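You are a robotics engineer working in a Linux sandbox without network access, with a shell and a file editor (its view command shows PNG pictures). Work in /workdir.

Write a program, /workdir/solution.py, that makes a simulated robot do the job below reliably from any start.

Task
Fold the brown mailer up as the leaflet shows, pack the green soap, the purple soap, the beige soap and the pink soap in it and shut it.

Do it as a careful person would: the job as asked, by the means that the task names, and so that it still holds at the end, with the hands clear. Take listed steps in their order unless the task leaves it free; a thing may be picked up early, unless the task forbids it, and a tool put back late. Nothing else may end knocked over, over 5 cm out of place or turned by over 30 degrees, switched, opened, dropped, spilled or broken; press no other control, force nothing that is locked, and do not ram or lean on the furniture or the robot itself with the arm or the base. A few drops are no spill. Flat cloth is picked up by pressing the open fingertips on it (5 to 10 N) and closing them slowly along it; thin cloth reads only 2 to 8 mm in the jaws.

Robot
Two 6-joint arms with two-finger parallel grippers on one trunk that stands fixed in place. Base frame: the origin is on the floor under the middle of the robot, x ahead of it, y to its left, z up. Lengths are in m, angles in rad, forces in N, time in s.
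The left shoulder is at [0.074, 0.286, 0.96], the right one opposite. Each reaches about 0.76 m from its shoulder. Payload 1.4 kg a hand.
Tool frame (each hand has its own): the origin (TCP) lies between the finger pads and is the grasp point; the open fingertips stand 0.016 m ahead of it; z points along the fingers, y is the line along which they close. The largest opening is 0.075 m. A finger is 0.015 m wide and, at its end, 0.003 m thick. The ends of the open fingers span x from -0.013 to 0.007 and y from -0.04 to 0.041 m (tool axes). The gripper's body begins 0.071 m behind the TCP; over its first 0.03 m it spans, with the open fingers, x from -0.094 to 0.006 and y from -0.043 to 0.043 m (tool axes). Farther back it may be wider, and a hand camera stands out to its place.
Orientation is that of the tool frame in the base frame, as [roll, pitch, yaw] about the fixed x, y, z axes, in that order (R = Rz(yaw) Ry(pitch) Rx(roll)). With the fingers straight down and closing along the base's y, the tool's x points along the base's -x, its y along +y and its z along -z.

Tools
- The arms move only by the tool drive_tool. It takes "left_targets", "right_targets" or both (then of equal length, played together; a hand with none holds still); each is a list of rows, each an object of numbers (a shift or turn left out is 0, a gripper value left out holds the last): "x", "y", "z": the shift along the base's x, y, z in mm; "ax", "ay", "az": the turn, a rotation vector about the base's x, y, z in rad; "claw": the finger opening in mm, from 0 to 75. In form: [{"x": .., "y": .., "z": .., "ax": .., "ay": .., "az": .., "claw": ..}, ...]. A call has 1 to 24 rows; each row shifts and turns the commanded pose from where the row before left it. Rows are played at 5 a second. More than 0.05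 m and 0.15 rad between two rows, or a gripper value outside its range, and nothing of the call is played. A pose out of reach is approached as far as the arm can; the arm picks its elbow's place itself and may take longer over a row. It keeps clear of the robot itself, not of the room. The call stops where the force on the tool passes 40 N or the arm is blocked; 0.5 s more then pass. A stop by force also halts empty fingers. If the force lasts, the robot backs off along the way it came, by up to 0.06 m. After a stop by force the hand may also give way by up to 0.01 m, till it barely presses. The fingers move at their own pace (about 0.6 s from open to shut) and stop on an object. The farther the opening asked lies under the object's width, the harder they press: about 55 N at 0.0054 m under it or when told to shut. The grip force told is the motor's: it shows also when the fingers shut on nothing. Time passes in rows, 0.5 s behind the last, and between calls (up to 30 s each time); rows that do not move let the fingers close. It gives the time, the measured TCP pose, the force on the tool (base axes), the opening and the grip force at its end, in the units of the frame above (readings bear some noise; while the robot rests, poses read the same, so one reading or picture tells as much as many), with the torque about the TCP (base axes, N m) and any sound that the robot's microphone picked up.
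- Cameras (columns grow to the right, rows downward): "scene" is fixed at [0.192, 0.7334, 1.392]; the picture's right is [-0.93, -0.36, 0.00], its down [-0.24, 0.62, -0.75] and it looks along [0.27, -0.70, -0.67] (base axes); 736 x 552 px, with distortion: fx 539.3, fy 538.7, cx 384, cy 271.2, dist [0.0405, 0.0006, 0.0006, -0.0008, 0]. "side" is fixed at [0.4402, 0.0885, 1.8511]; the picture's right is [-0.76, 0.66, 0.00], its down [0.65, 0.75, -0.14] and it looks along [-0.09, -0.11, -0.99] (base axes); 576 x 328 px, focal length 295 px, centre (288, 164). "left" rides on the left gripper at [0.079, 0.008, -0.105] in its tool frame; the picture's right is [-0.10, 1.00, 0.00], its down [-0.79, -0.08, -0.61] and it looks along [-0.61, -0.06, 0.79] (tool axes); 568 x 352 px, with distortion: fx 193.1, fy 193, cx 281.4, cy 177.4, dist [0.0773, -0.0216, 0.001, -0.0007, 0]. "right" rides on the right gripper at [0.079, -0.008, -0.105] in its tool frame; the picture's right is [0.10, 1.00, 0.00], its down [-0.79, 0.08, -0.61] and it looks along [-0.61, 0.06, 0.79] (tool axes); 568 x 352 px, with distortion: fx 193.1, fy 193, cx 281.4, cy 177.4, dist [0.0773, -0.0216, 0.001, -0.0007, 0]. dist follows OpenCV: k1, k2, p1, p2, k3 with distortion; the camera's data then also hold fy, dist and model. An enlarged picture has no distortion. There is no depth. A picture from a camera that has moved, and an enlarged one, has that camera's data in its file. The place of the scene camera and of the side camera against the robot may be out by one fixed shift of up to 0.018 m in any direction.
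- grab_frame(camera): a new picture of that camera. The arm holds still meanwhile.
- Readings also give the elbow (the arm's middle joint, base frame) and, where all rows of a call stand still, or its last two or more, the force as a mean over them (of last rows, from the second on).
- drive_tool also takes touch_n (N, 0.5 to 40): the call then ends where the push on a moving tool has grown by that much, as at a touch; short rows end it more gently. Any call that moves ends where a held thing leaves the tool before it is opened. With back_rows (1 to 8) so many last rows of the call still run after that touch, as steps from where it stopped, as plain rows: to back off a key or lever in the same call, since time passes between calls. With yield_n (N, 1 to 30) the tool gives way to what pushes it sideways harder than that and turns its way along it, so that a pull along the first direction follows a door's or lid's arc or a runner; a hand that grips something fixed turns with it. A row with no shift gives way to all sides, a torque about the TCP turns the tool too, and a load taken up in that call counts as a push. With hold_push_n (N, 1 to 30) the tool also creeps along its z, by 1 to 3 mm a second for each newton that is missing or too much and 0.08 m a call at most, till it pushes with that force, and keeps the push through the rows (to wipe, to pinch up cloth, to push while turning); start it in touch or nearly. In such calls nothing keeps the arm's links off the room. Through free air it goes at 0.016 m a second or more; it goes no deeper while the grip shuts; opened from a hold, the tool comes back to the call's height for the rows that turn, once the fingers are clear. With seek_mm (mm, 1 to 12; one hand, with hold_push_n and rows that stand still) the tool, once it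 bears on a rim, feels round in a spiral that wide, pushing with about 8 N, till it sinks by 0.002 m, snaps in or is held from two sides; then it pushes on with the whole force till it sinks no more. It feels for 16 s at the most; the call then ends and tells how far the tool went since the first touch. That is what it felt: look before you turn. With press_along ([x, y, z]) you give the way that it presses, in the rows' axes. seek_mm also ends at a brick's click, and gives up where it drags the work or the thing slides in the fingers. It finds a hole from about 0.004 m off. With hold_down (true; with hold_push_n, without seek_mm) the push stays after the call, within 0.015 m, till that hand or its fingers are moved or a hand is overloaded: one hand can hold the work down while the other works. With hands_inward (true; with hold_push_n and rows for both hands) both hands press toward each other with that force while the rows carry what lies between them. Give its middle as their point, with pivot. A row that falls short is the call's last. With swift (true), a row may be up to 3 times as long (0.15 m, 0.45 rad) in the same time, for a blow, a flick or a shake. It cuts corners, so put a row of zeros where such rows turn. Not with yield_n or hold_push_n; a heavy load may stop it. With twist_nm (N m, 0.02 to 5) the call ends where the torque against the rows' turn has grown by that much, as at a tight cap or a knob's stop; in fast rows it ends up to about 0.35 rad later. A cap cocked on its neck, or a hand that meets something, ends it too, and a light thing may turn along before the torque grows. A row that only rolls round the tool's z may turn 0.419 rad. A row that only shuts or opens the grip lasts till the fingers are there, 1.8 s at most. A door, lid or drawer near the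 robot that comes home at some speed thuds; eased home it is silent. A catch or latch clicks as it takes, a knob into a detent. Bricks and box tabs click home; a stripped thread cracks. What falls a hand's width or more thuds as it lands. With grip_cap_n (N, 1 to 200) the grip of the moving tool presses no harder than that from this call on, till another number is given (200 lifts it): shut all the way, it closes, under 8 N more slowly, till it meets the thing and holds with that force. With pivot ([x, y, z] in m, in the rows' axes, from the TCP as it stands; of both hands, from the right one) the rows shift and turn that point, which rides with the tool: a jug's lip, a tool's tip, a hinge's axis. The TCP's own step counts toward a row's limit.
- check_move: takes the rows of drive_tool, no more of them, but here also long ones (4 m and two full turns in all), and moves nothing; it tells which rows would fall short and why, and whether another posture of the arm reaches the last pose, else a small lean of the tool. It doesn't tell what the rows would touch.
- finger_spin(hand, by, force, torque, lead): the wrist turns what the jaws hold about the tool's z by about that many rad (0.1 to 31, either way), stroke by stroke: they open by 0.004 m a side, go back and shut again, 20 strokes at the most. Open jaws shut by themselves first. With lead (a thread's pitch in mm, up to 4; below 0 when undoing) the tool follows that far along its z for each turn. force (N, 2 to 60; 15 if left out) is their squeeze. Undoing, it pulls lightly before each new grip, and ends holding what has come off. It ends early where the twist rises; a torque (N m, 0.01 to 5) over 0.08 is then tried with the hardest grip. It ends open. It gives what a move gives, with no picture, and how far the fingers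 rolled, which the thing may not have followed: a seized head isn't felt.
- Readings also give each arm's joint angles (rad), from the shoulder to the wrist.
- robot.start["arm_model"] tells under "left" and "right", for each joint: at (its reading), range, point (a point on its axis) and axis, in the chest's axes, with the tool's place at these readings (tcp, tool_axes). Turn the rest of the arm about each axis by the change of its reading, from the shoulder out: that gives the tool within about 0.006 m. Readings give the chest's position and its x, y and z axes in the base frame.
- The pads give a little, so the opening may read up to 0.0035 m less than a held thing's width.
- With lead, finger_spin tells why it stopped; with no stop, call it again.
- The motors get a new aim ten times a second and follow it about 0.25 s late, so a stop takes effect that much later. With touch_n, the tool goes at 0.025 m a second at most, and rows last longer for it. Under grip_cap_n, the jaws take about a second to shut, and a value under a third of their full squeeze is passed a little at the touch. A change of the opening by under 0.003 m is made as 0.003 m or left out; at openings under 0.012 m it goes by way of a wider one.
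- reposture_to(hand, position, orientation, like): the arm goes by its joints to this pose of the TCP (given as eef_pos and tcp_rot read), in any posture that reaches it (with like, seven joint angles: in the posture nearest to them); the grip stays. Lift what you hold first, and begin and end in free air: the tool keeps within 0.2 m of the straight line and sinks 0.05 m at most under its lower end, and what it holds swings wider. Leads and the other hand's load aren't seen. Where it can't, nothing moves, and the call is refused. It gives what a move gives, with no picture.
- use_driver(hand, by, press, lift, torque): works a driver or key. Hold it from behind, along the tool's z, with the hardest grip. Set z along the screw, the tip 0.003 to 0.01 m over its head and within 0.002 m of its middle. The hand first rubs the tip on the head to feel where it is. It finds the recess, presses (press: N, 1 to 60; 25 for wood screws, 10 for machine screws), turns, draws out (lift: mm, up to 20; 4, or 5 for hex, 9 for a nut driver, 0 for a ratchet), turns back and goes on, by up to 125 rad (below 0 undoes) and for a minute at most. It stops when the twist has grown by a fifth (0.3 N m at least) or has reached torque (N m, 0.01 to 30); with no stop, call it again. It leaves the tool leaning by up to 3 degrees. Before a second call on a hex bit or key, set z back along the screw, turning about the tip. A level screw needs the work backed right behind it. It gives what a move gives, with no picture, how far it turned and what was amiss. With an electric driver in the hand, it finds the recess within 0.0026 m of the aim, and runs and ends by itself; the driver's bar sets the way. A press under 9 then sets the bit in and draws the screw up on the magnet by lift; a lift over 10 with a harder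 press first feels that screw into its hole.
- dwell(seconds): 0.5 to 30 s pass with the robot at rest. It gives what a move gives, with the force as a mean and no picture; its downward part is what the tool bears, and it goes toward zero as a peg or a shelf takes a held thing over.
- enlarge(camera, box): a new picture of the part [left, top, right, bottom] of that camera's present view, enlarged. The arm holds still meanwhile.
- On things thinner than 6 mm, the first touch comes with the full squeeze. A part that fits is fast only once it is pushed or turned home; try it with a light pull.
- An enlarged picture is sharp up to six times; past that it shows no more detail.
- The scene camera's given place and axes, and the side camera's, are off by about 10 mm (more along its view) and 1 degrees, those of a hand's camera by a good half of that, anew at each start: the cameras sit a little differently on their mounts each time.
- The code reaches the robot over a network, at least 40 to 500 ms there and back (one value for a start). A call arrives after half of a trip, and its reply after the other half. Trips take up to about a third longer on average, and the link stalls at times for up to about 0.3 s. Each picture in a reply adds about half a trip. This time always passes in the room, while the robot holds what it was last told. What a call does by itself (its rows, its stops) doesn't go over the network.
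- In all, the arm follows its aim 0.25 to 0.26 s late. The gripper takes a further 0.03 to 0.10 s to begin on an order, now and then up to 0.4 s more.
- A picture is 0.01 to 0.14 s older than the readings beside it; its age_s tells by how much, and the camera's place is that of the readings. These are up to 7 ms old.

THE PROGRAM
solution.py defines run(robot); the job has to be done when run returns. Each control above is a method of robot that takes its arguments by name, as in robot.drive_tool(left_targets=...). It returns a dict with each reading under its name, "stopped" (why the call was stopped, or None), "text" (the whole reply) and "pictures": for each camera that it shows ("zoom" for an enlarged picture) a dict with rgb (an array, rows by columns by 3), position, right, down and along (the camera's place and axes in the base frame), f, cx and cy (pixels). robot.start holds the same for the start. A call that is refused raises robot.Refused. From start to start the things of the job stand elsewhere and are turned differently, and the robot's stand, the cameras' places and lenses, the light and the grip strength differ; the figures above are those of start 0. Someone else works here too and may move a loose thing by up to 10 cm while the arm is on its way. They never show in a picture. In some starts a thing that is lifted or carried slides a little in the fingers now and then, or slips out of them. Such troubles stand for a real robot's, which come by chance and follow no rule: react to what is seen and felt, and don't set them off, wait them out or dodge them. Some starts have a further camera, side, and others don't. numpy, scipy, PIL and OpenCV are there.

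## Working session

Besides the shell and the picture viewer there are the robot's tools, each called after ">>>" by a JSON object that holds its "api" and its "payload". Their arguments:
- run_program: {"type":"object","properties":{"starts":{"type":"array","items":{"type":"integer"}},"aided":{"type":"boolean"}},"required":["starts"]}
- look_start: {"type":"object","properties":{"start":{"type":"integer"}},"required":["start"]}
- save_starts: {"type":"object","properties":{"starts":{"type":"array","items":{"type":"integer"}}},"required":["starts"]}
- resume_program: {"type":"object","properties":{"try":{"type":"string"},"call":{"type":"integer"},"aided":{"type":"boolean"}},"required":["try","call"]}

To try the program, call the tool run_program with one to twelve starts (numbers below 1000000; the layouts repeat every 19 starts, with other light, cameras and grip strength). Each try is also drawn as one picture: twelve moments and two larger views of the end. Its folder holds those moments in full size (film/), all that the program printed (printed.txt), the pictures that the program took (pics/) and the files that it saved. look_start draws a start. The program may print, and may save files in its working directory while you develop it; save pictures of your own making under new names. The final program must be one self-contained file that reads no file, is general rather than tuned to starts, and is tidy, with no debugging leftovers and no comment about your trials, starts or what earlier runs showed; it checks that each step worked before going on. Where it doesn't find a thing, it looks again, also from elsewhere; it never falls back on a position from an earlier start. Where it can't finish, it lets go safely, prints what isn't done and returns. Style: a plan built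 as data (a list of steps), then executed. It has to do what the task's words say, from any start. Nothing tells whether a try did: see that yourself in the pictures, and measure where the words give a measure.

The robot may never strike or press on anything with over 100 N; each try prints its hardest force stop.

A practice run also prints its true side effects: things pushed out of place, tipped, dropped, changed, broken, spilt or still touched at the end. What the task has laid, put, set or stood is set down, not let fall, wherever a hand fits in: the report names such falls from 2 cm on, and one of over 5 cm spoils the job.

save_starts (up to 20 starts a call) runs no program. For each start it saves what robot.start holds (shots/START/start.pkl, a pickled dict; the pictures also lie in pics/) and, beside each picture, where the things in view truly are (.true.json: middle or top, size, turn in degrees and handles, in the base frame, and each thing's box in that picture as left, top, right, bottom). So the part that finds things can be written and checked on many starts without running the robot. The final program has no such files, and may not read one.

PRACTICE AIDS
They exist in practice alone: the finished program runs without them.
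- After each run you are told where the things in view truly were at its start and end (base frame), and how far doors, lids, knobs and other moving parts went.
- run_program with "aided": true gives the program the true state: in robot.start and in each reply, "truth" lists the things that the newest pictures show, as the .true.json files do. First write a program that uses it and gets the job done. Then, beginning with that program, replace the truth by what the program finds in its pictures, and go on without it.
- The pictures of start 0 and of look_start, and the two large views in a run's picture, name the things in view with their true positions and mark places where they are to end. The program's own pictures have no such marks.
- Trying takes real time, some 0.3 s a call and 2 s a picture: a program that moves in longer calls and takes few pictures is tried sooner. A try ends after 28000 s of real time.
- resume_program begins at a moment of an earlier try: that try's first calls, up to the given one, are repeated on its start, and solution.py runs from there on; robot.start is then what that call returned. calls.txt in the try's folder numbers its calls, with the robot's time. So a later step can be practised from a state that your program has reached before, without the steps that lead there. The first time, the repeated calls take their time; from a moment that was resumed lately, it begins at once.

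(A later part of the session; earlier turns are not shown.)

```bash
cd /workdir; cat dev/skills.py
```

```text
# ---------------------------------------------------------------- folding

CREASE_STIFFNESS = BLANK.hinged * [1.0 if "wing" in name else 1.6 for name in BLANK.names]


def set_by(rest, angle, seconds=0):
    """Where creases come to rest once they have been bent to the angle; they keep more of it when held there for some seconds."""
    return np.maximum(rest, np.interp(seconds, (0, 8, 30), (0.57, 0.65, 0.7)) * (angle - 10 * DEG))


def moments(rest, folds):
    return CREASE_STIFFNESS * (folds - set_by(rest, folds))


class Spot:
    """A place on a panel's rim (mm, in the flat drawing), to be pushed from behind or, with way -1, from in front.
    The fingers reach past it by a share of its height, up to a depth, and bear on it at least so squarely."""

    def __init__(self, x, y, depth=11, share=0.5, square=0.45, way=1):
        self.point, self.depth = np.array([x, y, 0]) * MM, depth * MM
        self.share, self.square, self.way = share, square, way
        nearest = np.argmin(norm(BLANK.points - self.point) + BLANK.at_root)
        self.panel, self.out = BLANK.owner[nearest], BLANK.normals[nearest]
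        outward = BLANK.outward[self.panel]
        self.length = (self.point - BLANK.crease[self.panel]) @ outward
        self.root = frame(axes(EZ, np.cross(EZ, outward)), self.point - self.length * outward)

    def rim(self, frames):
        """The spot's place, the way out of the panel there, and the way in which it is pushed."""
        T = frames[self.panel]
        return apply(T, self.point), T[:3, :3] @ self.out, self.way * T[:3, 2]

    def height(self, frames):
        return self.rim(frames)[0][2] - TABLE

    def low(self, frames):
        """Whether the fingers have to come in along the table."""
        return self.height(frames) < 0.02

    def reach(self, frames):
        return min(self.depth, max(11 * MM, self.share * self.height(frames)))

    def lever(self, frames, crease):
        """How the place where the fingers bear moves with a crease that carries it."""
        hinges, ways = BLANK.hinges(frames)
        edge, out, _ = self.rim(frames)
        return np.cross(ways[crease], edge - 0.7 * self.reach(frames) * out - hinges[crease])

    def push(self, frames, crease, moment):
        """The force that bends a crease that carries the spot with this moment."""
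        normal = self.rim(frames)[2]
        return normal * moment / max(self.lever(frames, crease) @ normal, 0.02)

    def touched(self, frames, turns):
        """Tool poses in which the shut fingers reach past the rim and touch the panel, how squarely they bear,
        and how much they do so with their side instead of their end."""
        edge, out, normal = self.rim(frames)
        along, ahead = np.cross(out, normal), turns[..., 2]
        flat = unit(ahead - (ahead @ along)[..., None] * along)
        on_face = (flat @ normal > 0)[..., None]
        side, depth = np.where(on_face, normal, np.cross(flat, along)), self.reach(frames)
        pose = touching(turns, edge - normal * HALF_CARD + depth * np.where(on_face, -out, flat), side, depth)
        sunk = np.maximum(TABLE - apply(pose, TIP_MIDDLE)[..., 2] + finger_reach(turns, -EZ, depth), 0)
        square = unit(side + ~on_face * finger_slope(turns, side)[..., None] * flat) @ normal
        return shifted(pose, sunk[..., None] * EZ), square, finger_slope(turns, normal)


class Grip:
    """Where the fingertips lie on a panel that is held by its faces (mm, in the flat drawing), and how they point."""

    def __init__(self, x, y, inward, lean):
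        self.tips, self.inward, self.lean = np.array([x, y, 0]) * MM, unit([*inward, 0]), lean
        self.panel = BLANK.panel_at(self.tips)
        self.creases = np.nonzero(BLANK.carries[:, self.panel])[0]


RIMS = {"front wall": [Spot(x, -108.3, 19) for x in (25, -25, 56, -56)], "right back ear": [Spot(136, 77)], "left back ear": [Spot(-136, 77)]}
FRONT_GRIPS = [Grip(x, -85, (0, 1), 54) for x in (30, -30, 55, -55)]
EAR_GRIPS = {side: [Grip(s * x, y, (-s, -0.8), 33) for x, y in ((112, 85), (112, 89), (108, 90))] for side, s in SIDES.items()}
BOTH_EARS = EAR_GRIPS["left"] + EAR_GRIPS["right"]
BASE_PRESSES = [(0, 10), (-40, 10), (40, 10), (-40, 25), (40, 25)]
FLAP_GRIPS = [Grip(x, 238, (0, -1), 60) for x in (0, 40, -40)]
FLAP_TIPS = [Grip(x, 245, (0, -1), 66) for x in (0, 25, -25)]
SIDE_PARTS = {side: [BLANK.index[f"{side} {name}"] for name in ("outer wall", "wall top", "inner wall", "front ear", "back ear")]
              for side in SIDES}
ROLLED = np.array([89.5, 83.5, 96.2, 89.5, 89.5]) * DEG
LYING_RIM, LIFTED_RIM, LIFT = 13 * MM, 25 * MM, 50 * MM
PRIED, FRONT_EAR_IN = 14.6, 72
SKID, SKID_WAY = np.array([-5, 0, 16]) * MM, unit([-0.92, 0, -1])
SKID_TURNS = np.array([rot(EZ * way) @ rot(EX * 47 * DEG) @ axes(-EZ, EY) for way in np.arange(-48, 49, 8) * DEG])

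IRON_TURNS = np.array([rot(EZ * way) @ rot(EX * roll) @ axes(-EZ, -EX) for way in np.arange(-40, 41, 8) * DEG for roll in np.arange(-24, 25, 8) * DEG])

# The push outward and upward (N), then the x and z of the fingers' lower edge (mm), and the hand's lean outward (degrees).
IRON = np.array([(-1.5, 0, 86, 82, 44), (-1.5, -0.5, 65, 76, 44), (-1.5, -1.5, 54, 66, 44), (-1.5, -4, 54, 52, 44)])
IRON_PRESSES = np.array([(-3, -12), (-4, -17), (-5, -21)])
# The push outward and upward (N), then the inner finger's x and z and the opening (mm), and the hand's lean outward (degrees).
ROLL = np.array([(-1.5, 0, 90, 66, 48, 40), (-2.5, 0, 55, 69, 45, 40), (-2, -1, 56, 50, 36, 20), (-1, -2, 56, 34, 36, 0), (-1, -2, 60, 24, 31, 0),
                 (0, -3, 66, 9, 24, 0), (0, 0, 80, 18, 8, 0)])
# The lid's and the flap's angle (degrees), then the lower finger's y and z (mm); the opening (mm), and the push along y and z (N).
TUCK = np.array([(0, 0, 35, 0, 0), (50, 90, 35, 1.5, -1), (52, 112, 35, 2.5, -1), (60, 112, 35, 2.5, -1), (70, 109, 35, 2.5, -1.5)])
SHUT = np.array([(-64, 52, 44, 1, -1.5), (-67, 36, 50, 0, -2), (-67, 18, 50, 0, -8)])


class Folder(Bench):
    """The jobs by which the hands work the card."""

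    def angle(self, name):
        return self.tracker.folds[BLANK.index[name]] / DEG

    def folded(self, angles):
        """The present folds, with the base down and these creases at other angles (degrees)."""
        folds = np.r_[0, self.tracker.folds[1:]]
        for name, angle in angles.items():
            folds[BLANK.index[name]] = angle * DEG
        return folds

    def expect(self, folds, creases, slid=3 * MM):
        """These creases were worked, and should now stand as in folds."""
        self.tracker.doubt(slid, np.nonzero(self.tracker.folds > 10 * DEG)[0], DEG)
        self.tracker.doubt(0, creases)
        self.tracker.folds[:] = np.where(self.tracker.locked, self.tracker.folds, folds)

    def land(self, arm):
        """Bear lightly on what lies under the fingertips; gives how much higher it lies than was thought."""
        self.move(arm, arm.aim, -6 * EZ)
        return min(max(arm.miss()[2], -3 * MM), 4 * MM)

    def pinching(self, spot, tilt):
        """One finger stands on the spot's rim, the other one behind its crease, and the hand leans back about that one."""
        rest, heel = self.tracker.folds[spot.panel], 67 * MM - spot.length
        foot, tilts = np.array([0, heel, HALF_CARD]), np.r_[-2, np.linspace(-2, tilt, 5)] * DEG
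        across = np.arcsin(np.sin(rest) + heel / spot.length * np.sin(tilts))
        widths = heel * np.cos(tilts) + spot.length * np.cos(across) + np.where(np.arange(6), -MM, 7 * MM)

        def course(turns):
            poses = [about(foot + 2 * MM * EY, -EX, tilt) @ touching(turns, foot - EY * width / 2, -EZ) for tilt, width in zip(tilts, widths)]
            above = shifted(poses[0], EZ * (0.015 + spot.length * np.sin(rest)))
            return self.tracker.box() @ spot.root @ np.array([above, *poses]), tilt / 6 - 4 * turns[..., 2, 2] - 10
        scene = without(self.mailer_cloud()[BLANK.skin_owner != spot.panel], apply(self.tracker.box() @ spot.root, foot), 0.07)
        return Stroke(course, straddling(EY, -EZ, 35), [scene] * 7, [widths[0], *widths], (tilts + across)[-1], 20)

    def pinch(self, name):
        """Pry a flat panel up so far that a finger fits under it."""
        def perform(work):
            self.arrive(work)
            arm, poses, widths = work.arm, work.poses(), work.stroke.openings
            self.move(arm, poses[1], pace=0.008)
            poses = shifted(poses, self.land(arm) * EZ)
            self.move(arm, poses[2], -9 * EZ, claws=widths[2] - 5 * MM, grip_cap_n=9)
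            self.set_claw(arm, arm.claw)
            push = 1.5 * unit((poses[-1] - poses[2])[:3, 3] * [1, 1, 0]) - 20 * EZ
            self.move(arm, poses[2], push)
            self.set_claw(arm, widths[2] - 14 * MM, grip_cap_n=7)
            self.move(arm, poses[2:], push, pace=0.0035)
            self.probe(arm, 'up')
            self.move(arm, poses[-2:1:-1], -7 * EZ, claws=widths[0])
            self.leave(arm, poses[0])
            self.expect(set_by(self.tracker.folds, self.folded({name: work.stroke.about / DEG})), [BLANK.index[name]], 5 * MM)
        if self.angle(name) < PRIED:
            return Job([self.pinching(spot, tilt) for spot in RIMS[name] for tilt in (34, 40)], perform, [BLANK.index[name]])

    def gripped(self, grip, states, turns):
        local = frame(turns, grip.tips - turns @ TIP)
        return [self.tracker.frames(folds)[grip.panel] @ local for folds in states]

    def gripping(self, grip, states, press, merit=0, alone=True):
        """The stroke that takes a panel by its faces and follows it through these folds."""
        def course(turns):
            poses = self.gripped(grip, states, turns)
            return [backed(poses[0], GRIP_LEAVE), *poses], merit + turns[..., 2] @ grip.inward
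        scenes = [self.mailer_cloud(), *(self.mailer_cloud(folds)[BLANK.skin_owner != grip.panel] for folds in states)]
        openings = [GRIP_OPENING] * 2 + [4 * MM] * (len(states) - 1)
        turns = straddling(EZ, grip.inward, grip.lean, 3)
        return Stroke(course, turns, scenes, openings, (grip, states[-1]), press, len(states) * (alone and len(states) > 1))

    def grip(self, grips, press=HOLDING_PUSH):
        """Hold the mailer down by a panel's faces."""
        states = [self.tracker.folds.copy()] + [self.folded({})] * bool(self.tracker.folds[BASE])

        def perform(work):
            self.grasp(work)
            self.move(work.arm, work.poses()[len(states)], -press * EZ)
            self.tracker.pin([BASE], 0)
        return Job([self.gripping(grip, states, press) for grip in grips], perform, grips[0].creases)

    def twist(self, grips, name, angles, press, hold=None, setting=8, **others):
        """Bend a crease to the greatest of the angles that can be had, by a grip on a panel that it carries, and keep it there.
        Other creases between it and the base may be bent along with it."""
        def perform(work):
            self.grasp(work)
            arm, (grip, planned), before = work.arm, work.stroke.about, self.tracker.folds.copy()
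            bent = self.folded({**others, name: planned[creases[-1]] / DEG})
            poses = self.gripped(grip, np.linspace(before, bent, 11), work.turn)
            self.expect(bent, grip.creases, 5 * MM)
            self.tracker.pin([BASE], 0)
            for k, share in enumerate((0.5, 0.8, 1, 1, 1, 1)):
                self.strive(arm, poses[min(2 * k + 1, 10):2 * k + 3], -share * press * EZ)
            arm.bent = creases, set_by(before, bent, setting)[creases]
            self.probe(arm, 'twisted')
            self.call("dwell", seconds=setting)
        creases = [BLANK.index[each] for each in (*others, name)]
        strokes = [self.gripping(grip, np.linspace(self.tracker.folds, self.folded({**others, name: angle}), 3), press, (angle - max(angles)) / 12, not hold)
                   for angle in angles for grip in grips]
        return Job(strokes, perform, np.concatenate([grip.creases for grip in grips]), hold)

    def pressing(self, x, y, press):
        """The stroke that stands the open fingertips on the flat card, to both sides of the place x, y (mm)."""
        place = np.array([x * MM, y * MM, HALF_CARD])

        def course(turns):
            pose = self.tracker.box() @ touching(turns, place, -EZ)
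            feet = np.abs(place) + np.abs(turns[..., 1]) * WATCH_OPENING / 2
            return [shifted(backed(pose, 0.012), 0.012 * EZ), pose], np.where((feet[..., 0] < 0.08) & (feet[..., 1] < 0.1), -turns[..., 2, 2], -9)
        turns = np.vstack([straddling(rot(EZ * way) @ EX, -EZ, 45, 15) for way in np.arange(0, 180, 15) * DEG])
        cloud = self.mailer_cloud()
        return Stroke(course, turns, [cloud[cloud[:, 2] > TABLE + 4 * MM]] * 2, [WATCH_OPENING] * 2, None, press)

    def press(self, places, press=HOLDING_PUSH):
        """Hold the flat card down with the fingertips."""
        def perform(work):
            self.arrive(work)
            self.move(work.arm, work.poses()[1], pace=0.008)
            self.move(work.arm, shifted(work.arm.aim, self.land(work.arm) * EZ), -press * EZ)
        return Job([self.pressing(x, y, press) for x, y in places], perform)

    def pushing(self, spot, states, merit=0):
        """The stroke that pushes a panel at the spot through these folds."""
        low = spot.low(self.tracker.frames())

        def course(turns):
            turns = self.tracker.box()[:3, :3] @ turns
            poses, square, sidelong = zip(*(spot.touched(self.tracker.frames(folds), turns) for folds in states))
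            _, out, normal = spot.rim(self.tracker.frames(states[0]))
            back = 0.025 * unit(out * [1, 1, 0]) + 0.02 * EZ if low else -0.014 * normal - (0.008 + spot.depth / 2) * turns[..., 2]
            return [shifted(poses[0], back), *poses], merit + 2 - 3 * np.mean(sidelong, 0) - 9 * (np.min(square, 0) < spot.square)
        scenes = [without(self.mailer_cloud(folds), spot.rim(self.tracker.frames(folds))[0], spot.depth + 0.009) for folds in states]
        return Stroke(course, TURNS, scenes[:1] + scenes, [0] * (len(scenes) + 1), spot)

    def push(self, work, crease, states, rest, again=0):
        """Lead the pushing hand through these folds, and to the last one again while it falls short;
        tells whether it neither slipped off the panel nor stuck."""
        spot = work.stroke.about
        for k, folds in enumerate([*states, *[states[-1]] * again], 1):
            frames = self.tracker.frames(folds)
            pose, normal = spot.touched(frames, self.tracker.box()[:3, :3] @ work.turn)[0], spot.rim(frames)[2]
            miss = self.strive(work.arm, pose, spot.push(frames, crease, moments(rest, folds)[crease]), MOST_LEAD)
            if miss @ normal > 15 * MM or norm(miss) > 40 * MM:
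                return False
            if k >= len(states) and miss @ normal > -MM:
                break
        return True

    def set_against(self, work, load):
        """Bring the pushing fingers up to their spot, or under it while the holding hand lifts the mailer and lays that load on them."""
< truncated lines 258-284 >
..., crease, moments(before, start)[crease]))
            self.probe(work.arm, f'set miss{work.arm.miss() / MM}')
            arm, spot, rest = work.arm, work.stroke.about, set_by(before, keys[-1], setting)
            steps = 2 + int((keys[-1] - start)[crease] * lever / (6 * MM + 0.06 * spot.length))
            self.expect(rest, [crease])
            if self.push(work, crease, np.linspace(start, keys[-1], steps)[1:], before, again=2):
                self.probe(arm, f'bent holder{self.other(arm).gave() / MM}')
                self.call("dwell", seconds=setting)
                self.push(work, crease, np.linspace(keys[-1], rest, 5)[1:], rest)
                self.leave(arm, self.pushing(spot, [rest]).course(work.turn)[0][0])
        carried = np.nonzero(BLANK.carries[crease])[0]
        return Job([self.pushing(spot, keys, -0.2 * k) for k, spot in enumerate(spots)], perform, carried, hold)

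    def side_job(self, side, stroking, perform):
        """Work on a side wall, while the other hand keeps the back wall up or the mailer down."""
        def begin(work):
            if not stands:
                self.make_out([work.arm])
            self.arrive(work)
            perform(work, self.tracker.box()[:3, 0] * SIDES[side])
        stands = self.angle("back wall") > 80
        hold = self.grip(FRONT_GRIPS) if stands else self.twist(EAR_GRIPS[OTHER[side]], "back wall", [90], 10, setting=1)
        cloud = self.mailer_cloud(self.folded({"back wall": 90}))
        scenes = cloud, cloud[~np.isin(BLANK.skin_owner, SIDE_PARTS[side])]
        return Job([stroking(side, y * MM, *scenes) for y in (-8, 7, 22)], begin, SIDE_PARTS[side] + [FRONT, BACK], hold)

    def ironing(self, side, y, first, later):
        """The stroke that pushes a side wall up and over, and bears down on its top with the sloping side of the shut fingers."""
        slopes = np.linspace(self.tracker.folds[SIDE_PARTS[side][0]], 80 * DEG, 3)
        rise = np.column_stack([(0, -0.5, -1), np.zeros(3), 96 + 92 * np.cos(slopes), 92 * np.sin(slopes) - 6, (25, 35, 44)])
        path = np.vstack([rise[0] + (0, 0, 32, 12, 0), rise[0] + (0, 0, 16, 0, 0), rise[1:], IRON])

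        def course(turns):
            merit, turns = 40 * y - np.abs(turns[..., 1, 2]) - np.abs(turns[..., 0, 1]), rot(EZ * np.pi * (side == "left")) @ turns
            leant = [turns @ rot(EY * lean * DEG) for lean in path[:, 4]]
            return [self.tracker.box() @ frame(R, (SIDES[side] * x, y, z) - R @ SKID) for R, (x, z) in zip(leant, path[:, 2:4] * MM)], merit
        return Stroke(course, IRON_TURNS, [first] + [later] * (len(path) - 1), [0] * len(path), path[:, :2], -IRON_PRESSES[-1, 1])

    def iron(self, side):
        """Crease the narrow top of a side wall; otherwise the bend may all go to the crease next to it, and the tabs don't reach down."""
        def perform(work, outward):
            arm, poses, before, ironed = work.arm, work.poses(), self.folded({}), self.folded({})
            ironed[SIDE_PARTS[side][:3]] = np.array([90, 100, 30]) * DEG
            self.expect(set_by(before, ironed, 15), SIDE_PARTS[side])
            for pose, push in zip(poses[1:], work.stroke.about[1:] @ [outward, EZ]):
                self.strive(arm, pose, push, 12 * MM)
                self.probe(arm, f'iron {self.other(arm).gave() / MM}')
            for press in IRON_PRESSES @ [outward, EZ]:
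                self.play(arm, arm.orders([shifted(poses[-1], self.other(arm).gave())], [press]), 0)
                self.probe(arm, f'press {press}')
            self.call("dwell", seconds=15)
            self.probe(arm, 'ironed')
            self.move(arm, arm.pose(), -2 * (outward + EZ))
            self.leave(arm, [shifted(arm.aim, 0.03 * outward + 0.012 * EZ), shifted(poses[1], 0.03 * EZ)])
        return self.side_job(side, self.ironing, perform)

    def rolling(self, side, y, first, later):
        """The stroke that pushes a side wall up with one finger, rolls its inner wall over with the other, and squeezes the two together."""
        outer = self.tracker.folds[SIDE_PARTS[side][0]]
        start = np.array([0, 0, 95 + 52 * np.cos(outer), 20 + 52 * np.sin(outer), 50, 40])
        path = np.vstack([start + (0, 0, 7, 25, 0, 0), start, ROLL])

        def course(turns):
            fingers = path[:, 2:4] @ [SIDES[side] * EX, EZ] * MM + y * EY
            return [self.tracker.box() @ about(finger, SIDES[side] * EY, lean * DEG) @ touching(turns, finger + SIDES[side] * EX * opening * MM / 2, -EZ)
                    for finger, (opening, lean) in zip(fingers, path[:, 4:])], 16 * y - turns[..., 2, 2]
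        return Stroke(course, straddling(EX, -EZ, 45), [first] + [later] * (len(path) - 1), list(path[:, 4] * MM), path[:, :2])

    def roll(self, side):
        """Roll a side wall in over its ears."""
        def perform(work, outward):
            arm, poses, openings, rolled = work.arm, work.poses(), work.stroke.openings, self.folded({})
            rolled[SIDE_PARTS[side]] = ROLLED
            sprung = set_by(self.folded({}), rolled, 8)
            self.expect(sprung, SIDE_PARTS[side])
            self.heard.clear()
            for pose, push, opening in list(zip(poses, work.stroke.about @ [outward, EZ], openings))[1:-1]:
                self.strive(arm, pose, push, 12 * MM, claws=opening, grip_cap_n=CARD_GRIP)
                self.probe(arm, f'roll {self.other(arm).gave() / MM}')
            squeezed = shifted(poses[-1], self.other(arm).gave())
            self.move(arm, squeezed, pace=0.008, claws=openings[-1])
            self.set_claw(arm, 3 * MM)
            self.probe(arm, 'squeezed')
            self.squeezed = side if 5 * MM < arm.opening < 10 * MM else None
            self.move(arm, squeezed, 3 * outward - 2 * EZ)
            self.set_claw(arm, 16 * MM)
            self.probe(arm, 'eased')
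            self.move(arm, shifted(squeezed, 4 * MM * outward - 8 * MM * EZ), 4 * (outward - EZ))
            self.probe(arm, 'dragged')
            self.move(arm, shifted(squeezed, -2 * MM * outward), claws=0.024)
            self.leave(arm, backed(arm.aim, 0.06))
            self.clicks[side] += self.heard.count("click")
            self.tracker.rivals = [sprung]
            self.expect(rolled, SIDE_PARTS[side])
            if self.other(arm).bent:
                self.make_out([arm])
                if self.angle(f"{side} outer wall") > 80:
                    self.other(arm).bent = None
        return self.side_job(side, self.rolling, perform)

    def seat(self, side):
        """Bear down on a wall that has been squeezed and stays up, till its tabs are home."""
        def course(turns):
            pose = self.tracker.box() @ touching(turns, np.array([SIDES[side] * 82, 0, 56]) * MM, -EZ)
            return [shifted(pose, 0.02 * EZ), pose], -turns[..., 2, 2] - 3 * np.abs(turns[..., 0, 2])

        def perform(work):
            self.arrive(work)
            self.heard.clear()
            self.move(work.arm, work.poses()[1], pace=0.006, settle=2)
            for press in (10, 18, 26):
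                if self.clicks[side] + self.heard.count("click") < 2:
                    self.move(work.arm, work.arm.aim, -press * EZ)
                    self.probe(work.arm, f'seat {press}')
            self.leave(work.arm, work.poses()[::-1])
            self.clicks[side] += self.heard.count("click")
            self.squeezed = None
        if self.squeezed == side and self.angle(f"{side} outer wall") > 80:
            turns = np.vstack([rot(EX * lean * DEG) @ straddling(EY, -EZ, 8, 8) for lean in range(-45, 46, 9)])
            scenes = [self.mailer_cloud(), self.mailer_cloud()[~np.isin(BLANK.skin_owner, SIDE_PARTS[side])]]
            return Job([Stroke(course, turns, scenes, [0, 0], press=20)], perform, SIDE_PARTS[side])

    def skidding(self, spot, states, beyond):
        """The stroke that bears down on the spot with the sloping side of the shut fingers, which reach beyond it."""
        above = self.mailer_cloud()[:, 2].max() - spot.rim(self.tracker.frames(states[0]))[0][2] + 0.015

        def course(turns):
            merit, turns = 3 * turns[..., 1, 2], self.tracker.box()[:3, :3] @ turns
            poses = [frame(turns, spot.rim(self.tracker.frames(folds))[0] - turns @ (SKID + beyond * SKID_WAY)) for folds in states]
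            return [shifted(poses[0], above * EZ), *poses], merit
        scenes = [self.mailer_cloud(folds)[~BLANK.carries[LID, BLANK.skin_owner]] for folds in states]
        return Stroke(course, SKID_TURNS, [self.mailer_cloud(), *scenes], [0] * (len(states) + 1), press=10)

    def skid(self, name, spot, angle, beyond, presses, setting):
        """Fold the named crease by bearing down on the spot, so that the table takes the push."""
        keys = np.linspace(self.tracker.folds, self.folded({name: angle}), len(presses))

        def perform(work):
            self.arrive(work)
            arm, poses, rest = work.arm, work.poses(), set_by(keys[0], keys[-1])
            self.move(arm, shifted(poses[1], 3 * MM * EZ), pace=0.008, settle=2, within=1.5 * MM)
            self.move(arm, poses[1:], np.outer(presses, -EZ), pace=0.008, settle=2, within=2 * MM)
            self.call("dwell", seconds=setting)
            self.probe(arm, f'set miss{arm.miss() / MM}')
            back = self.skidding(spot, np.linspace(rest, keys[-1], 3), beyond).course(work.turn)[0]
            self.leave(arm, [back[2], back[1], shifted(back[1], 0.03 * EZ)])
            self.expect(rest, [LID, FLAP], 5 * MM)
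        return Job([self.skidding(spot, keys, beyond)], perform, [LID, FLAP])

    def back_up(self):
        """Stand the fingertips against the back wall, just under the lid's hinge."""
        def perform(work):
            self.arrive(work)
            self.move(work.arm, work.poses()[1], pace=0.006, settle=1)
        return Job([self.pushing(Spot(0, 108.3, 10), [self.tracker.folds])], perform)

    def tuck(self, _):
        """The lower of the parted fingers pushes the flap in behind the front wall, the upper one takes the lid down."""
        inward, across = unit([0, 1, -1]), unit([0, 1, 1])
        keys = [np.maximum(self.tracker.folds, self.folded({"lid": lid, "tuck flap": flap})) for lid, flap in TUCK[:, :2]]
        tips = [apply(BLANK.frames(np.eye(4), folds)[FLAP], (0, 0.249, -HALF_CARD)) for folds in keys]
        tips = [tips[0] - 0.02 * inward, *tips, *(SHUT[:, :2] * MM @ [EY, EZ])]
        rows = np.vstack([TUCK[:1], TUCK, SHUT])
        openings = rows[:, 2] * MM

        def course(turns):
            poses = [self.tracker.box() @ touching(turns, tip + across * opening / 2, inward) for tip, opening in zip(tips, openings)]
            return poses, 2 * turns[..., 2] @ inward

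        def perform(work):
            self.arrive(work)
            arm, holder = work.arm, self.other(work.arm)
            for pose, push, opening in list(zip(work.poses(), rows[:, 3:] @ self.tracker.box()[:3, 1:3].T, openings))[1:]:
                self.move(arm, shifted(pose, holder.gave()), push, pace=0.008, claws=opening)
                arm.aim = shifted(pose, holder.gave())
                self.settle(arm, 2 * (push[2] > -5), 2 * MM)
                self.probe(arm, f'miss{arm.miss() / MM} holder{holder.gave() / MM}')
            self.call("dwell", seconds=30)
            self.leave(arm, [arm.aim, shifted(arm.aim, 0.06 * EZ)])
            self.expect(self.folded({"lid": 90, "tuck flap": 89}), [LID, FLAP], 5 * MM)
        stroke = Stroke(course, straddling(across, inward, 35), [self.mailer_cloud()] + [NOTHING] * (len(tips) - 1), list(openings))
        return Job([stroke], perform, [LID, FLAP], self.back_up())

    def front_wall(self, name):
        if self.angle(name) >= PRIED:
            return self.bend(name, RIMS[name], 144, self.press(BASE_PRESSES, 16), 20)

    def back_ear(self, name):
        if self.angle(name) >= PRIED:
            return self.bend(name, RIMS[name], 143, self.press([(x, y) for x in (0, -40 * SIDES[name.split()[0]]) for y in (80, 40)]))

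    def back_wall(self, name):
        """With one hand the wall is bent so far that the lid won't outweigh the base."""
        return self.twist(BOTH_EARS, name, (83, 92) if self.angle(name) > 12 else (74, 83, 92), 7)

    def held_back_wall(self, name):
        """While the other hand holds the base down, the wall can be bent in two goes."""
        def going(angles):
            return self.twist(BOTH_EARS, name, angles, 5, self.grip(FRONT_GRIPS))

        def perform(work):
            first.perform(work)
            self.release(work.arm)
            again = going((74, 83, 92))
            if self.angle(name) < 38 and (work := self.best(work.arm, again.strokes, self.body(self.other(work.arm)))):
                again.perform(work)
        first = going([angle for angle in (62, 74, 83, 92) if angle > min(self.angle(name), 42) + 45])
        return first._replace(perform=perform)

    def righting(self):
        """A mailer that has tipped onto its lid is drawn back by its front wall, once the back wall lets it stay."""
        def perform(work):
            self.arrive(work)
            self.move(work.arm, work.poses()[1:], pace=0.005)
            self.leave(work.arm, backed(work.arm.aim, GRIP_LEAVE))
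            self.expect(keys[-1], [BASE], 8 * MM)
        keys = np.linspace(self.tracker.folds, self.folded({}), 3)
        if self.angle("back wall") > 28:
            return Job([self.pushing(Spot(x, -108.3, 16, way=-1), keys) for x in (30, -30, 60, -60)], perform, [BASE])

    def front_ear(self, name):
        return self.bend(name, [Spot(SIDES[name.split()[0]] * 124, -98)], 139, self.grip(FRONT_GRIPS))

    def outer_wall(self, name):
        """A front ear that has been knocked outward would be in the way, and is folded again first."""
        side = name.split()[0]
        if self.angle(f"{side} front ear") < FRONT_EAR_IN and self.angle(name) < 12:
            return self.front_ear(f"{side} front ear")
        return self.bend(name, [Spot(SIDES[side] * 130, -57, 19, 0.7, 0.68)], 88, self.grip(FRONT_GRIPS))

    def wing(self, name):
        return self.bend(name, [Spot(SIDES[name.split()[0]] * 120.7, y, 14) for y in (172, 180)], 142, self.grip(FLAP_GRIPS))

    def flap(self, name):
        return self.twist(FLAP_TIPS, name, (100, 106, 112), 4, setting=25, lid=self.angle("lid") - 10)

    def lid(self, name):
        return self.skid(name, Spot(0, 217.6), 80, 30 * MM, (10, 5, 2, 2, 2), 15)

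    def rolled(self, side):
        """Whether the side wall was heard to lock and is seen to stand; from then on it is taken as rigid."""
        if self.clicks[side] >= 2 and self.angle(f"{side} outer wall") > 80:
            rigid = [BASE, FRONT, BACK, *SIDE_PARTS[side]]
            self.tracker.pin(rigid, np.r_[0, 89.5 * DEG, 90 * DEG, ROLLED])
            self.tracker.locked[rigid] = True
        return self.tracker.locked[SIDE_PARTS[side][0]]
```

```bash
cd /workdir; sed -n 256,288p dev/skills.py; cat dev/plan.py dev/build.py dev/debug.py
```

```text
    def set_against(self, work, load):
        """Bring the pushing fingers up to their spot, or under it while the holding hand lifts the mailer and lays that load on them."""
        arm, holder, spot = work.arm, self.other(work.arm), work.stroke.about
        frames = self.tracker.frames()
        _, out, normal = spot.rim(frames)
        if not spot.low(frames):
            return self.move(arm, shifted(work.poses()[1], -4 * MM * normal), pace=0.008, settle=3, within=1.5 * MM)
        held, push, lying = holder.aim, holder.force, spot.height(frames) < LYING_RIM
        try:
            if lying:
                self.move(holder, [held, shifted(held, LIFT * EZ)], settle=1)
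            self.move(arm, shifted(work.poses()[1], 0.018 * unit(out * [1, 1, 0]) + 4 * MM * EZ), pace=0.008, settle=2)
            self.move(arm, work.poses()[1], pace=0.008, settle=1)
            if lying:
                self.move(arm, arm.aim, load)
        finally:
            if lying:
                self.move(holder, [held, held], [0 * EZ, push])

    def bend(self, name, spots, angle, hold, setting=8):
        """Push the named crease to the angle, at one of the spots, and let it spring back against the hand."""
        crease, before, frames = BLANK.index[name], self.tracker.folds.copy(), self.tracker.frames()
        height, lever = spots[0].height(frames), norm(spots[0].lever(frames, crease))
        start = self.folded({name: (before[crease] + (height < LYING_RIM) * (LIFTED_RIM - height) / lever) / DEG})
        keys = np.linspace(start, self.folded({name: angle}), 2 + int((angle - start[crease] / DEG) / 30))

        def perform(work):
            self.arrive(work)
            self.set_against(work, work.stroke.about.push(self.tracker.frames(start), crease, moments(before, start)[crease]))
            self.probe(work.arm, f'set miss{work.arm.miss() / MM}')
            arm, spot, rest = work.arm, work.stroke.about, set_by(before, keys[-1], setting)
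            steps = 2 + int((keys[-1] - start)[crease] * lever / (6 * MM + 0.06 * spot.length))
            self.expect(rest, [crease])


# ---------------------------------------------------------------- the plan

SQUARE, ASKEW = np.array([0.41, 0.05, -90 * DEG]), np.array([0.42, 0.08, -35 * DEG])
PACKING = np.array([0.42, 0.08, -45 * DEG])


class Step(NamedTuple):
    what: str
    done: Callable      # these two take the packer
    act: Callable
    tries: int = 5


def folding(name, least, station, *jobs, tries=5):
    """The step that works a crease till it rests at the angle least."""
    return Step(f"folding the {name}", lambda packer: packer.angle(name) >= least,
                lambda packer: packer.fold(station, *(functools.partial(job, packer, name) for job in jobs)), tries)


def raise_handle(packer):
    """The flat blank can only be dragged; a raised wall or ear lets the hands turn it, too."""
    jobs = [(job, name) for name in RIMS for job in (Packer.front_wall if "wall" in name else Packer.back_ear, Packer.pinch)]
    packer.fold(None, *(functools.partial(job, packer, name) for job, name in jobs))


def creasing(side):
    return Step(f"creasing the top of the {side} wall", lambda packer: packer.angle(f"{side} wall top") + packer.angle(f"{side} inner wall") > 45,
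                lambda packer: packer.fold(SQUARE + (0, 0, SIDES[side] * 8 * DEG), lambda: packer.iron(side)))


def rolling(side):
    return Step(f"rolling the {side} wall in", lambda packer: packer.rolled(side),
                lambda packer: packer.fold(SQUARE, lambda: packer.seat(side) or packer.roll(side)), 7)


def packing(name):
    return Step(f"packing the {name}", lambda packer: name in packer.packed, lambda packer: packer.pack(PACKING, name), 8)


PLAN = [
    Step("finding the mailer", lambda packer: packer.tray is not None, Packer.explore, 2),
    Step("raising a panel to hold the blank by", Packer.handles, raise_handle, 12),
    folding("front wall", 81, SQUARE, Packer.front_wall, Packer.pinch, tries=8),
    folding("right back ear", 66, SQUARE, Packer.back_ear, Packer.pinch, tries=8),
    folding("left back ear", 66, SQUARE, Packer.back_ear, Packer.pinch, tries=8),
    folding("back wall", 38, SQUARE, Packer.back_wall, Packer.held_back_wall),
    folding("right front ear", FRONT_EAR_IN, SQUARE, Packer.front_ear),
    folding("left front ear", FRONT_EAR_IN, SQUARE, Packer.front_ear),
    folding("right outer wall", 35, SQUARE, Packer.outer_wall, tries=7),
    folding("left outer wall", 35, SQUARE, Packer.outer_wall, tries=7),
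    creasing("right"),
    rolling("right"),
    creasing("left"),
    rolling("left"),
    *map(packing, SOAP_TINTS),
    folding("right wing", 78, SQUARE, Packer.wing),
    folding("left wing", 78, SQUARE, Packer.wing),
    folding("tuck flap", 55, SQUARE, Packer.flap),
    folding("lid", 38, ASKEW, Packer.lid),
    folding("lid", 85, ASKEW, Packer.tuck),
]


def carry_out(packer, step):
    """Try the step till it is seen to be done; after trouble, let go and look afresh."""
    shaken, packer.tried = False, {hand: [] for hand in HANDS}
    for _ in range(step.tries):
        try:
            if shaken:
                packer.recover()
            shaken = False
            if step.done(packer):
                return True
            step.act(packer)
        except (Trouble, packer.robot.Refused) as trouble:
            print(f"{step.what}: {trouble}")
            shaken = True
    return not shaken and step.done(packer)


def run(robot):
    packer = Packer(robot)
    undone = list(PLAN)
    while undone and carry_out(packer, undone[0]):
        del undone[0]
    packer.retire()
    print("Not done: " + ", ".join(dict.fromkeys(step.what for step in undone)) if undone else "The mailer is packed and shut.")
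import sys,glob,pickle,base64,zlib,ast,os,re
# build.py exp.py [run state]...
mods=os.environ.get('MODS','kin cam blank body arm track table bench skills place pack plan').split()
src=''.join(open(f'/workdir/dev/{m}.py').read() for m in mods)+open('/workdir/dev/debug.py').read()+'\n'+open(sys.argv[1]).read()
st={}
for run,k in zip(sys.argv[2::2],sys.argv[3::2]):
    d='/workdir/runs/'+run.replace('_','_start') if 'start' not in run else '/workdir/runs/'+run
    raw=open(f'{d}/state{int(k):02d}.pkl','rb').read(); call=pickle.loads(raw)['calls']
    t=[float(l.split()[1]) for l in open(d+'/calls.txt') if l.split()[0]==str(call)][0]
    st[t]=base64.b64encode(zlib.compress(raw)).decode()
    print('resume',os.path.basename(d),'call',call,'t',t)
src+=f'\nSTATES={st!r}\n'; ast.parse(src); open('/workdir/solution.py','w').write(src)


# ================================================================ DEV ONLY
import pickle, base64, zlib, time, traceback, copy, builtins
from PIL import Image
np.set_printoptions(suppress=True, linewidth=200, precision=1)
class DBG: first = 0; fresh = {}; calls = 0; truth = {}; time = 0; folds = {}; place = None; cams = {}; grip = {}; probes = 1; notes = 0; states = 0; brief = ''; step = 0; stop = 99
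LOG = open('log.txt', 'w', buffering=1)
def print(*a): builtins.print(*a, file=LOG)
def short(n): return ''.join(w[0] for w in n.split()) + {'wall top': 'T', 'wing': 'g', 'lid': 'id'}.get(n.split(' ', 1)[-1], '')
_call = Driver.call
def call(self, tool, **kw):
    r = _call(self, tool, **kw); DBG.calls += 1; DBG.time = r.get('time', DBG.time)
    for t in r.get('truth') or []:
        DBG.truth[t['name']] = t
    if tool != 'grab_frame': DBG.fresh = {}
    DBG.fresh.update({t['name'][13:].replace('lid wing', 'wing'): t['now'] for t in r.get('truth') or [] if 'now' in t})
    for k, v in r.items():
        if tool != 'check_move' and ((k == 'stopped' and v) or any(w in k for w in ('reach', 'sound', 'hear', 'short', 'micro'))): print(f'   !! c{DBG.calls} {k[:11]}: {str(v)[:110]}')
    DBG.reply = r; DBG.grip.update({h: r[h + '_grasp_force'] for h in HANDS if h + '_grasp_force' in r})
    if r.get('stopped'): print('   ', [(h[0], apply(a.pose(), TIP) / MM, r[h + '_ft_force']) for h, a in self.arms.items()])
    for h, a in self.arms.items():
        if tool == 'drive_tool' and h + '_targets' in kw and norm(r[h + '_ft_force']) > 30: print(f'   ! c{DBG.calls} {h} ft', r[h + '_ft_force'], 'mine', a.effort())
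    return r
Driver.call = call
def snapshot(b):
    t = b.tracker
    return copy.deepcopy(dict(arms={h: dict(a.__dict__, load=a.load and tuple(a.load)) for h, a in b.arms.items()}, tracker={k: v for k, v in t.__dict__.items() if k != 'arms'}))
def restore(b, s):
    for h, a in b.arms.items():
        a.bent = a.card_tint = a.load = a.lead = a.anchor = None; a.__dict__.update({k: v for k, v in copy.deepcopy(s['arms'][h]).items() if k != 'holds'})
        if a.load: a.load = Load(*a.load)
    b.tracker.locked = np.zeros(17, bool); b.tracker.rivals = []; b.tracker.__dict__.update(copy.deepcopy(s['tracker'])); b.tracker.adopt(b.tracker.state)
_shoot = Bench.shoot
def shoot(self, arm):
    v = _shoot(self, arm); r = DBG.reply
    pickle.dump(dict(pic={k: x for k, x in r['pictures'][arm.hand].items() if k != 'rgb'}, rgb=cv2.imencode('.png', r['pictures'][arm.hand]['rgb'])[1], hand=arm.hand, state=snapshot(self), truth=r.get('truth'), r={k: x for k, x in r.items() if k not in ('pictures', 'truth')}), open(f'c{DBG.calls:04d}_{arm.hand}.pkl', 'wb'))
    return v
Bench.shoot = shoot
def folds_text(b):
    o = ''
    for i, n in enumerate(BLANK.names):
        a, t = b.tracker.folds[i] / DEG, DBG.fresh.get(n)
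        if (abs(a - DBG.folds.get(n, (0, 0))[0]) > 2.5 or (t is not None and abs(t - DBG.folds.get(n, (0, 0))[1]) > 2.5)):
            o += f' {short(n)}={a:.0f}' + (f'({t:.0f})' if t is not None else ''); DBG.folds[n] = (a, t if t is not None else a)
    m = DBG.truth.get('brown mailer')
    p = (round(m['centre'][0] * 1e3), round(m['centre'][1] * 1e3), round(m['centre'][2] * 1e3) - 741, round(m['yaw']), m['tilt']) if m else tuple(np.round(b.tracker.place * [1e3, 1e3, 1 / DEG]).astype(int).tolist())
    if DBG.place is None or np.abs(np.subtract(p, DBG.place)).max() > 2:
        o += ' M' + str(p).replace(' ', ''); DBG.place = p
    return o
_update = Tracker.update
def update(self, sights, creases=None, least=0.7):
    arm = sights[-1].arm
    if creases is not None: pickle.dump(creases, open(f'g{DBG.calls:04d}.pkl', 'wb'))
    p0 = apply(inv(self.box()) @ arm.pose(), TIP); q = _update(self, sights, creases, least); p1 = apply(inv(self.box()) @ arm.pose(), TIP)
    print(f'  c{DBG.calls} ' + ('survey' if creases is not None else f'look {arm.hand[0]}') + f' {self.share:.2f} d{norm(p1 - p0) / MM:.1f}' + folds_text(DBG.bench))
    return q
Tracker.update = update
def describe(b, c):
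    R = b.tracker.box()[:3, :3].T @ c.poses()[0][:3, :3]
    return f'{c.arm.hand[0]} s{c.score:.1f} z{np.round(R[:, 2] * 10).astype(int)} x{np.round(R[:, 0] * 10).astype(int)}'
_do = Bench.do
def do(self, way):
    name = (way.job.strokes[0].course if 'side_job' in way.job.perform.__qualname__ else way.job.perform).__qualname__.split('.')[1]; DBG.brief += name[0]
    print(f'  c{DBG.calls} {name} at{np.round(self.tracker.place * [1e3, 1e3, 1 / DEG]).astype(int)}', describe(self, way.work), '| hold ' + describe(self, way.hold) if way.hold else '')
    return _do(self, way)
Bench.do = do
def probe(b, arm, tag=''):
    if DBG.probes: b.shoot(arm)
    T = inv(b.tracker.box()) @ arm.pose()
    print(f'  c{DBG.calls} . {tag} tip{apply(T, TIP) / MM} w{arm.opening / MM:.1f} g{DBG.grip.get(arm.hand, 0):.0f} F{np.round(b.tracker.box()[:3, :3].T @ arm.effort()).astype(int)}' + folds_text(b))
Bench.probe = probe
def note(b, arm, tag):
    if DBG.notes: print(f'  c{DBG.calls} : {tag}')
Bench.note = note
def zoom(b, tag, cam='scene', half=0.16, p=None):
    if cam not in DBG.cams: DBG.cams[cam] = b.call('grab_frame', camera=cam)['pictures'][cam]
    c = DBG.cams[cam]; d = (b.tracker.box()[:3, 3] + [0, 0, 0.05] if p is None else p) - c['position']; z = d @ c['along']
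    u = c['cx'] + c['f'] * d @ c['right'] / z; v = c['cy'] + c['f'] * d @ c['down'] / z; H, W = c['rgb'].shape[:2]; h = half * c['f'] / z; w = h * W / H
    r = b.call('enlarge', camera=cam, box=[int(max(0, u - w)), int(max(0, v - h)), int(min(W, u + w)), int(min(H, v + h))])
    Image.fromarray(r['pictures']['zoom']['rgb']).save(f'z{DBG.calls:04d}_{tag}.png'); print(f'  c{DBG.calls} zoom {tag}' + folds_text(b))
def save_state(b, k):
    s = snapshot(b)
    s['bench'] = {n: v for n, v in b.__dict__.items() if n not in ('robot', 'arms', 'tracker')}
    s['calls'] = DBG.calls; s['step'] = k
    pickle.dump(s, open(f'state{DBG.states:02d}.pkl', 'wb')); DBG.states += 1
def run(robot):
    t0 = time.time(); first = 0
    if STATES and robot.start.get('time', 1) > 0:
        def off(st):
            arms = pickle.loads(zlib.decompress(base64.b64decode(st)))['arms']
            return min([norm((a['reading'] @ a['told_mount'])[:3, 3] - robot.start['pictures'][h]['position']) for h, a in arms.items() if h in robot.start.get('pictures', {})] + [norm(a['reading'][:3, 3] - robot.start[h + '_eef_pos']) for h, a in arms.items() if h + '_eef_pos' in robot.start])
        STATE = min(STATES.values(), key=off)
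        b = Packer.__new__(Packer); b.robot = robot; b.heard = []; b.arms = {h: Arm.__new__(Arm) for h in HANDS}; b.tracker = Tracker.__new__(Tracker); b.tracker.arms = b.arms
        b.caution = 1; b.lifted = set(SOAP_TINTS); b.squeezed = None; b.swung = set(); b.tried = {h: [] for h in HANDS}; b.fixed, b.tray, b.soaps, b.packed, b.clicks, b.edge = NOTHING, None, dict.fromkeys(SOAP_TINTS), set(), dict.fromkeys(SIDES, 0), 0.2
        s = pickle.loads(zlib.decompress(base64.b64decode(STATE))); restore(b, s); b.__dict__.update(s['bench']); first = DBG.first or s['step']; DBG.calls = s['calls']
    else: b = Packer(robot); DBG.stop = getattr(DBG, 'fresh_stop', DBG.stop)
    DBG.bench = b; ok = True
    for t in robot.start.get('truth') or []: DBG.truth[t['name']] = t
    try:
        for k, step in list(enumerate(PLAN))[first:DBG.stop]:
            def act(b):
                print(f'== {k} s{DBG.states} c{DBG.calls} t{DBG.time:.0f} real{time.time() - t0:.0f} cpu{time.process_time():.0f}', step.what); save_state(b, k)
                try: step.act(b)
                except Exception: DBG.brief += '!'; raise
            DBG.brief += f' {k}'
            ok = carry_out(b, step._replace(act=act))
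            if not ok: break
        print(f'== {k + bool(ok)} s{DBG.states} c{DBG.calls} end'); save_state(b, k + bool(ok))
        if DBG.stop == 99: b.retire()
    except Exception:
        ok = False; print(traceback.format_exc()); DBG.brief += ' CRASH ' + traceback.format_exc().splitlines()[-1][:100]
    builtins.print('OK' if ok else 'FAIL', f't{DBG.time:.0f} real{time.time() - t0:.0f}', DBG.brief)
```

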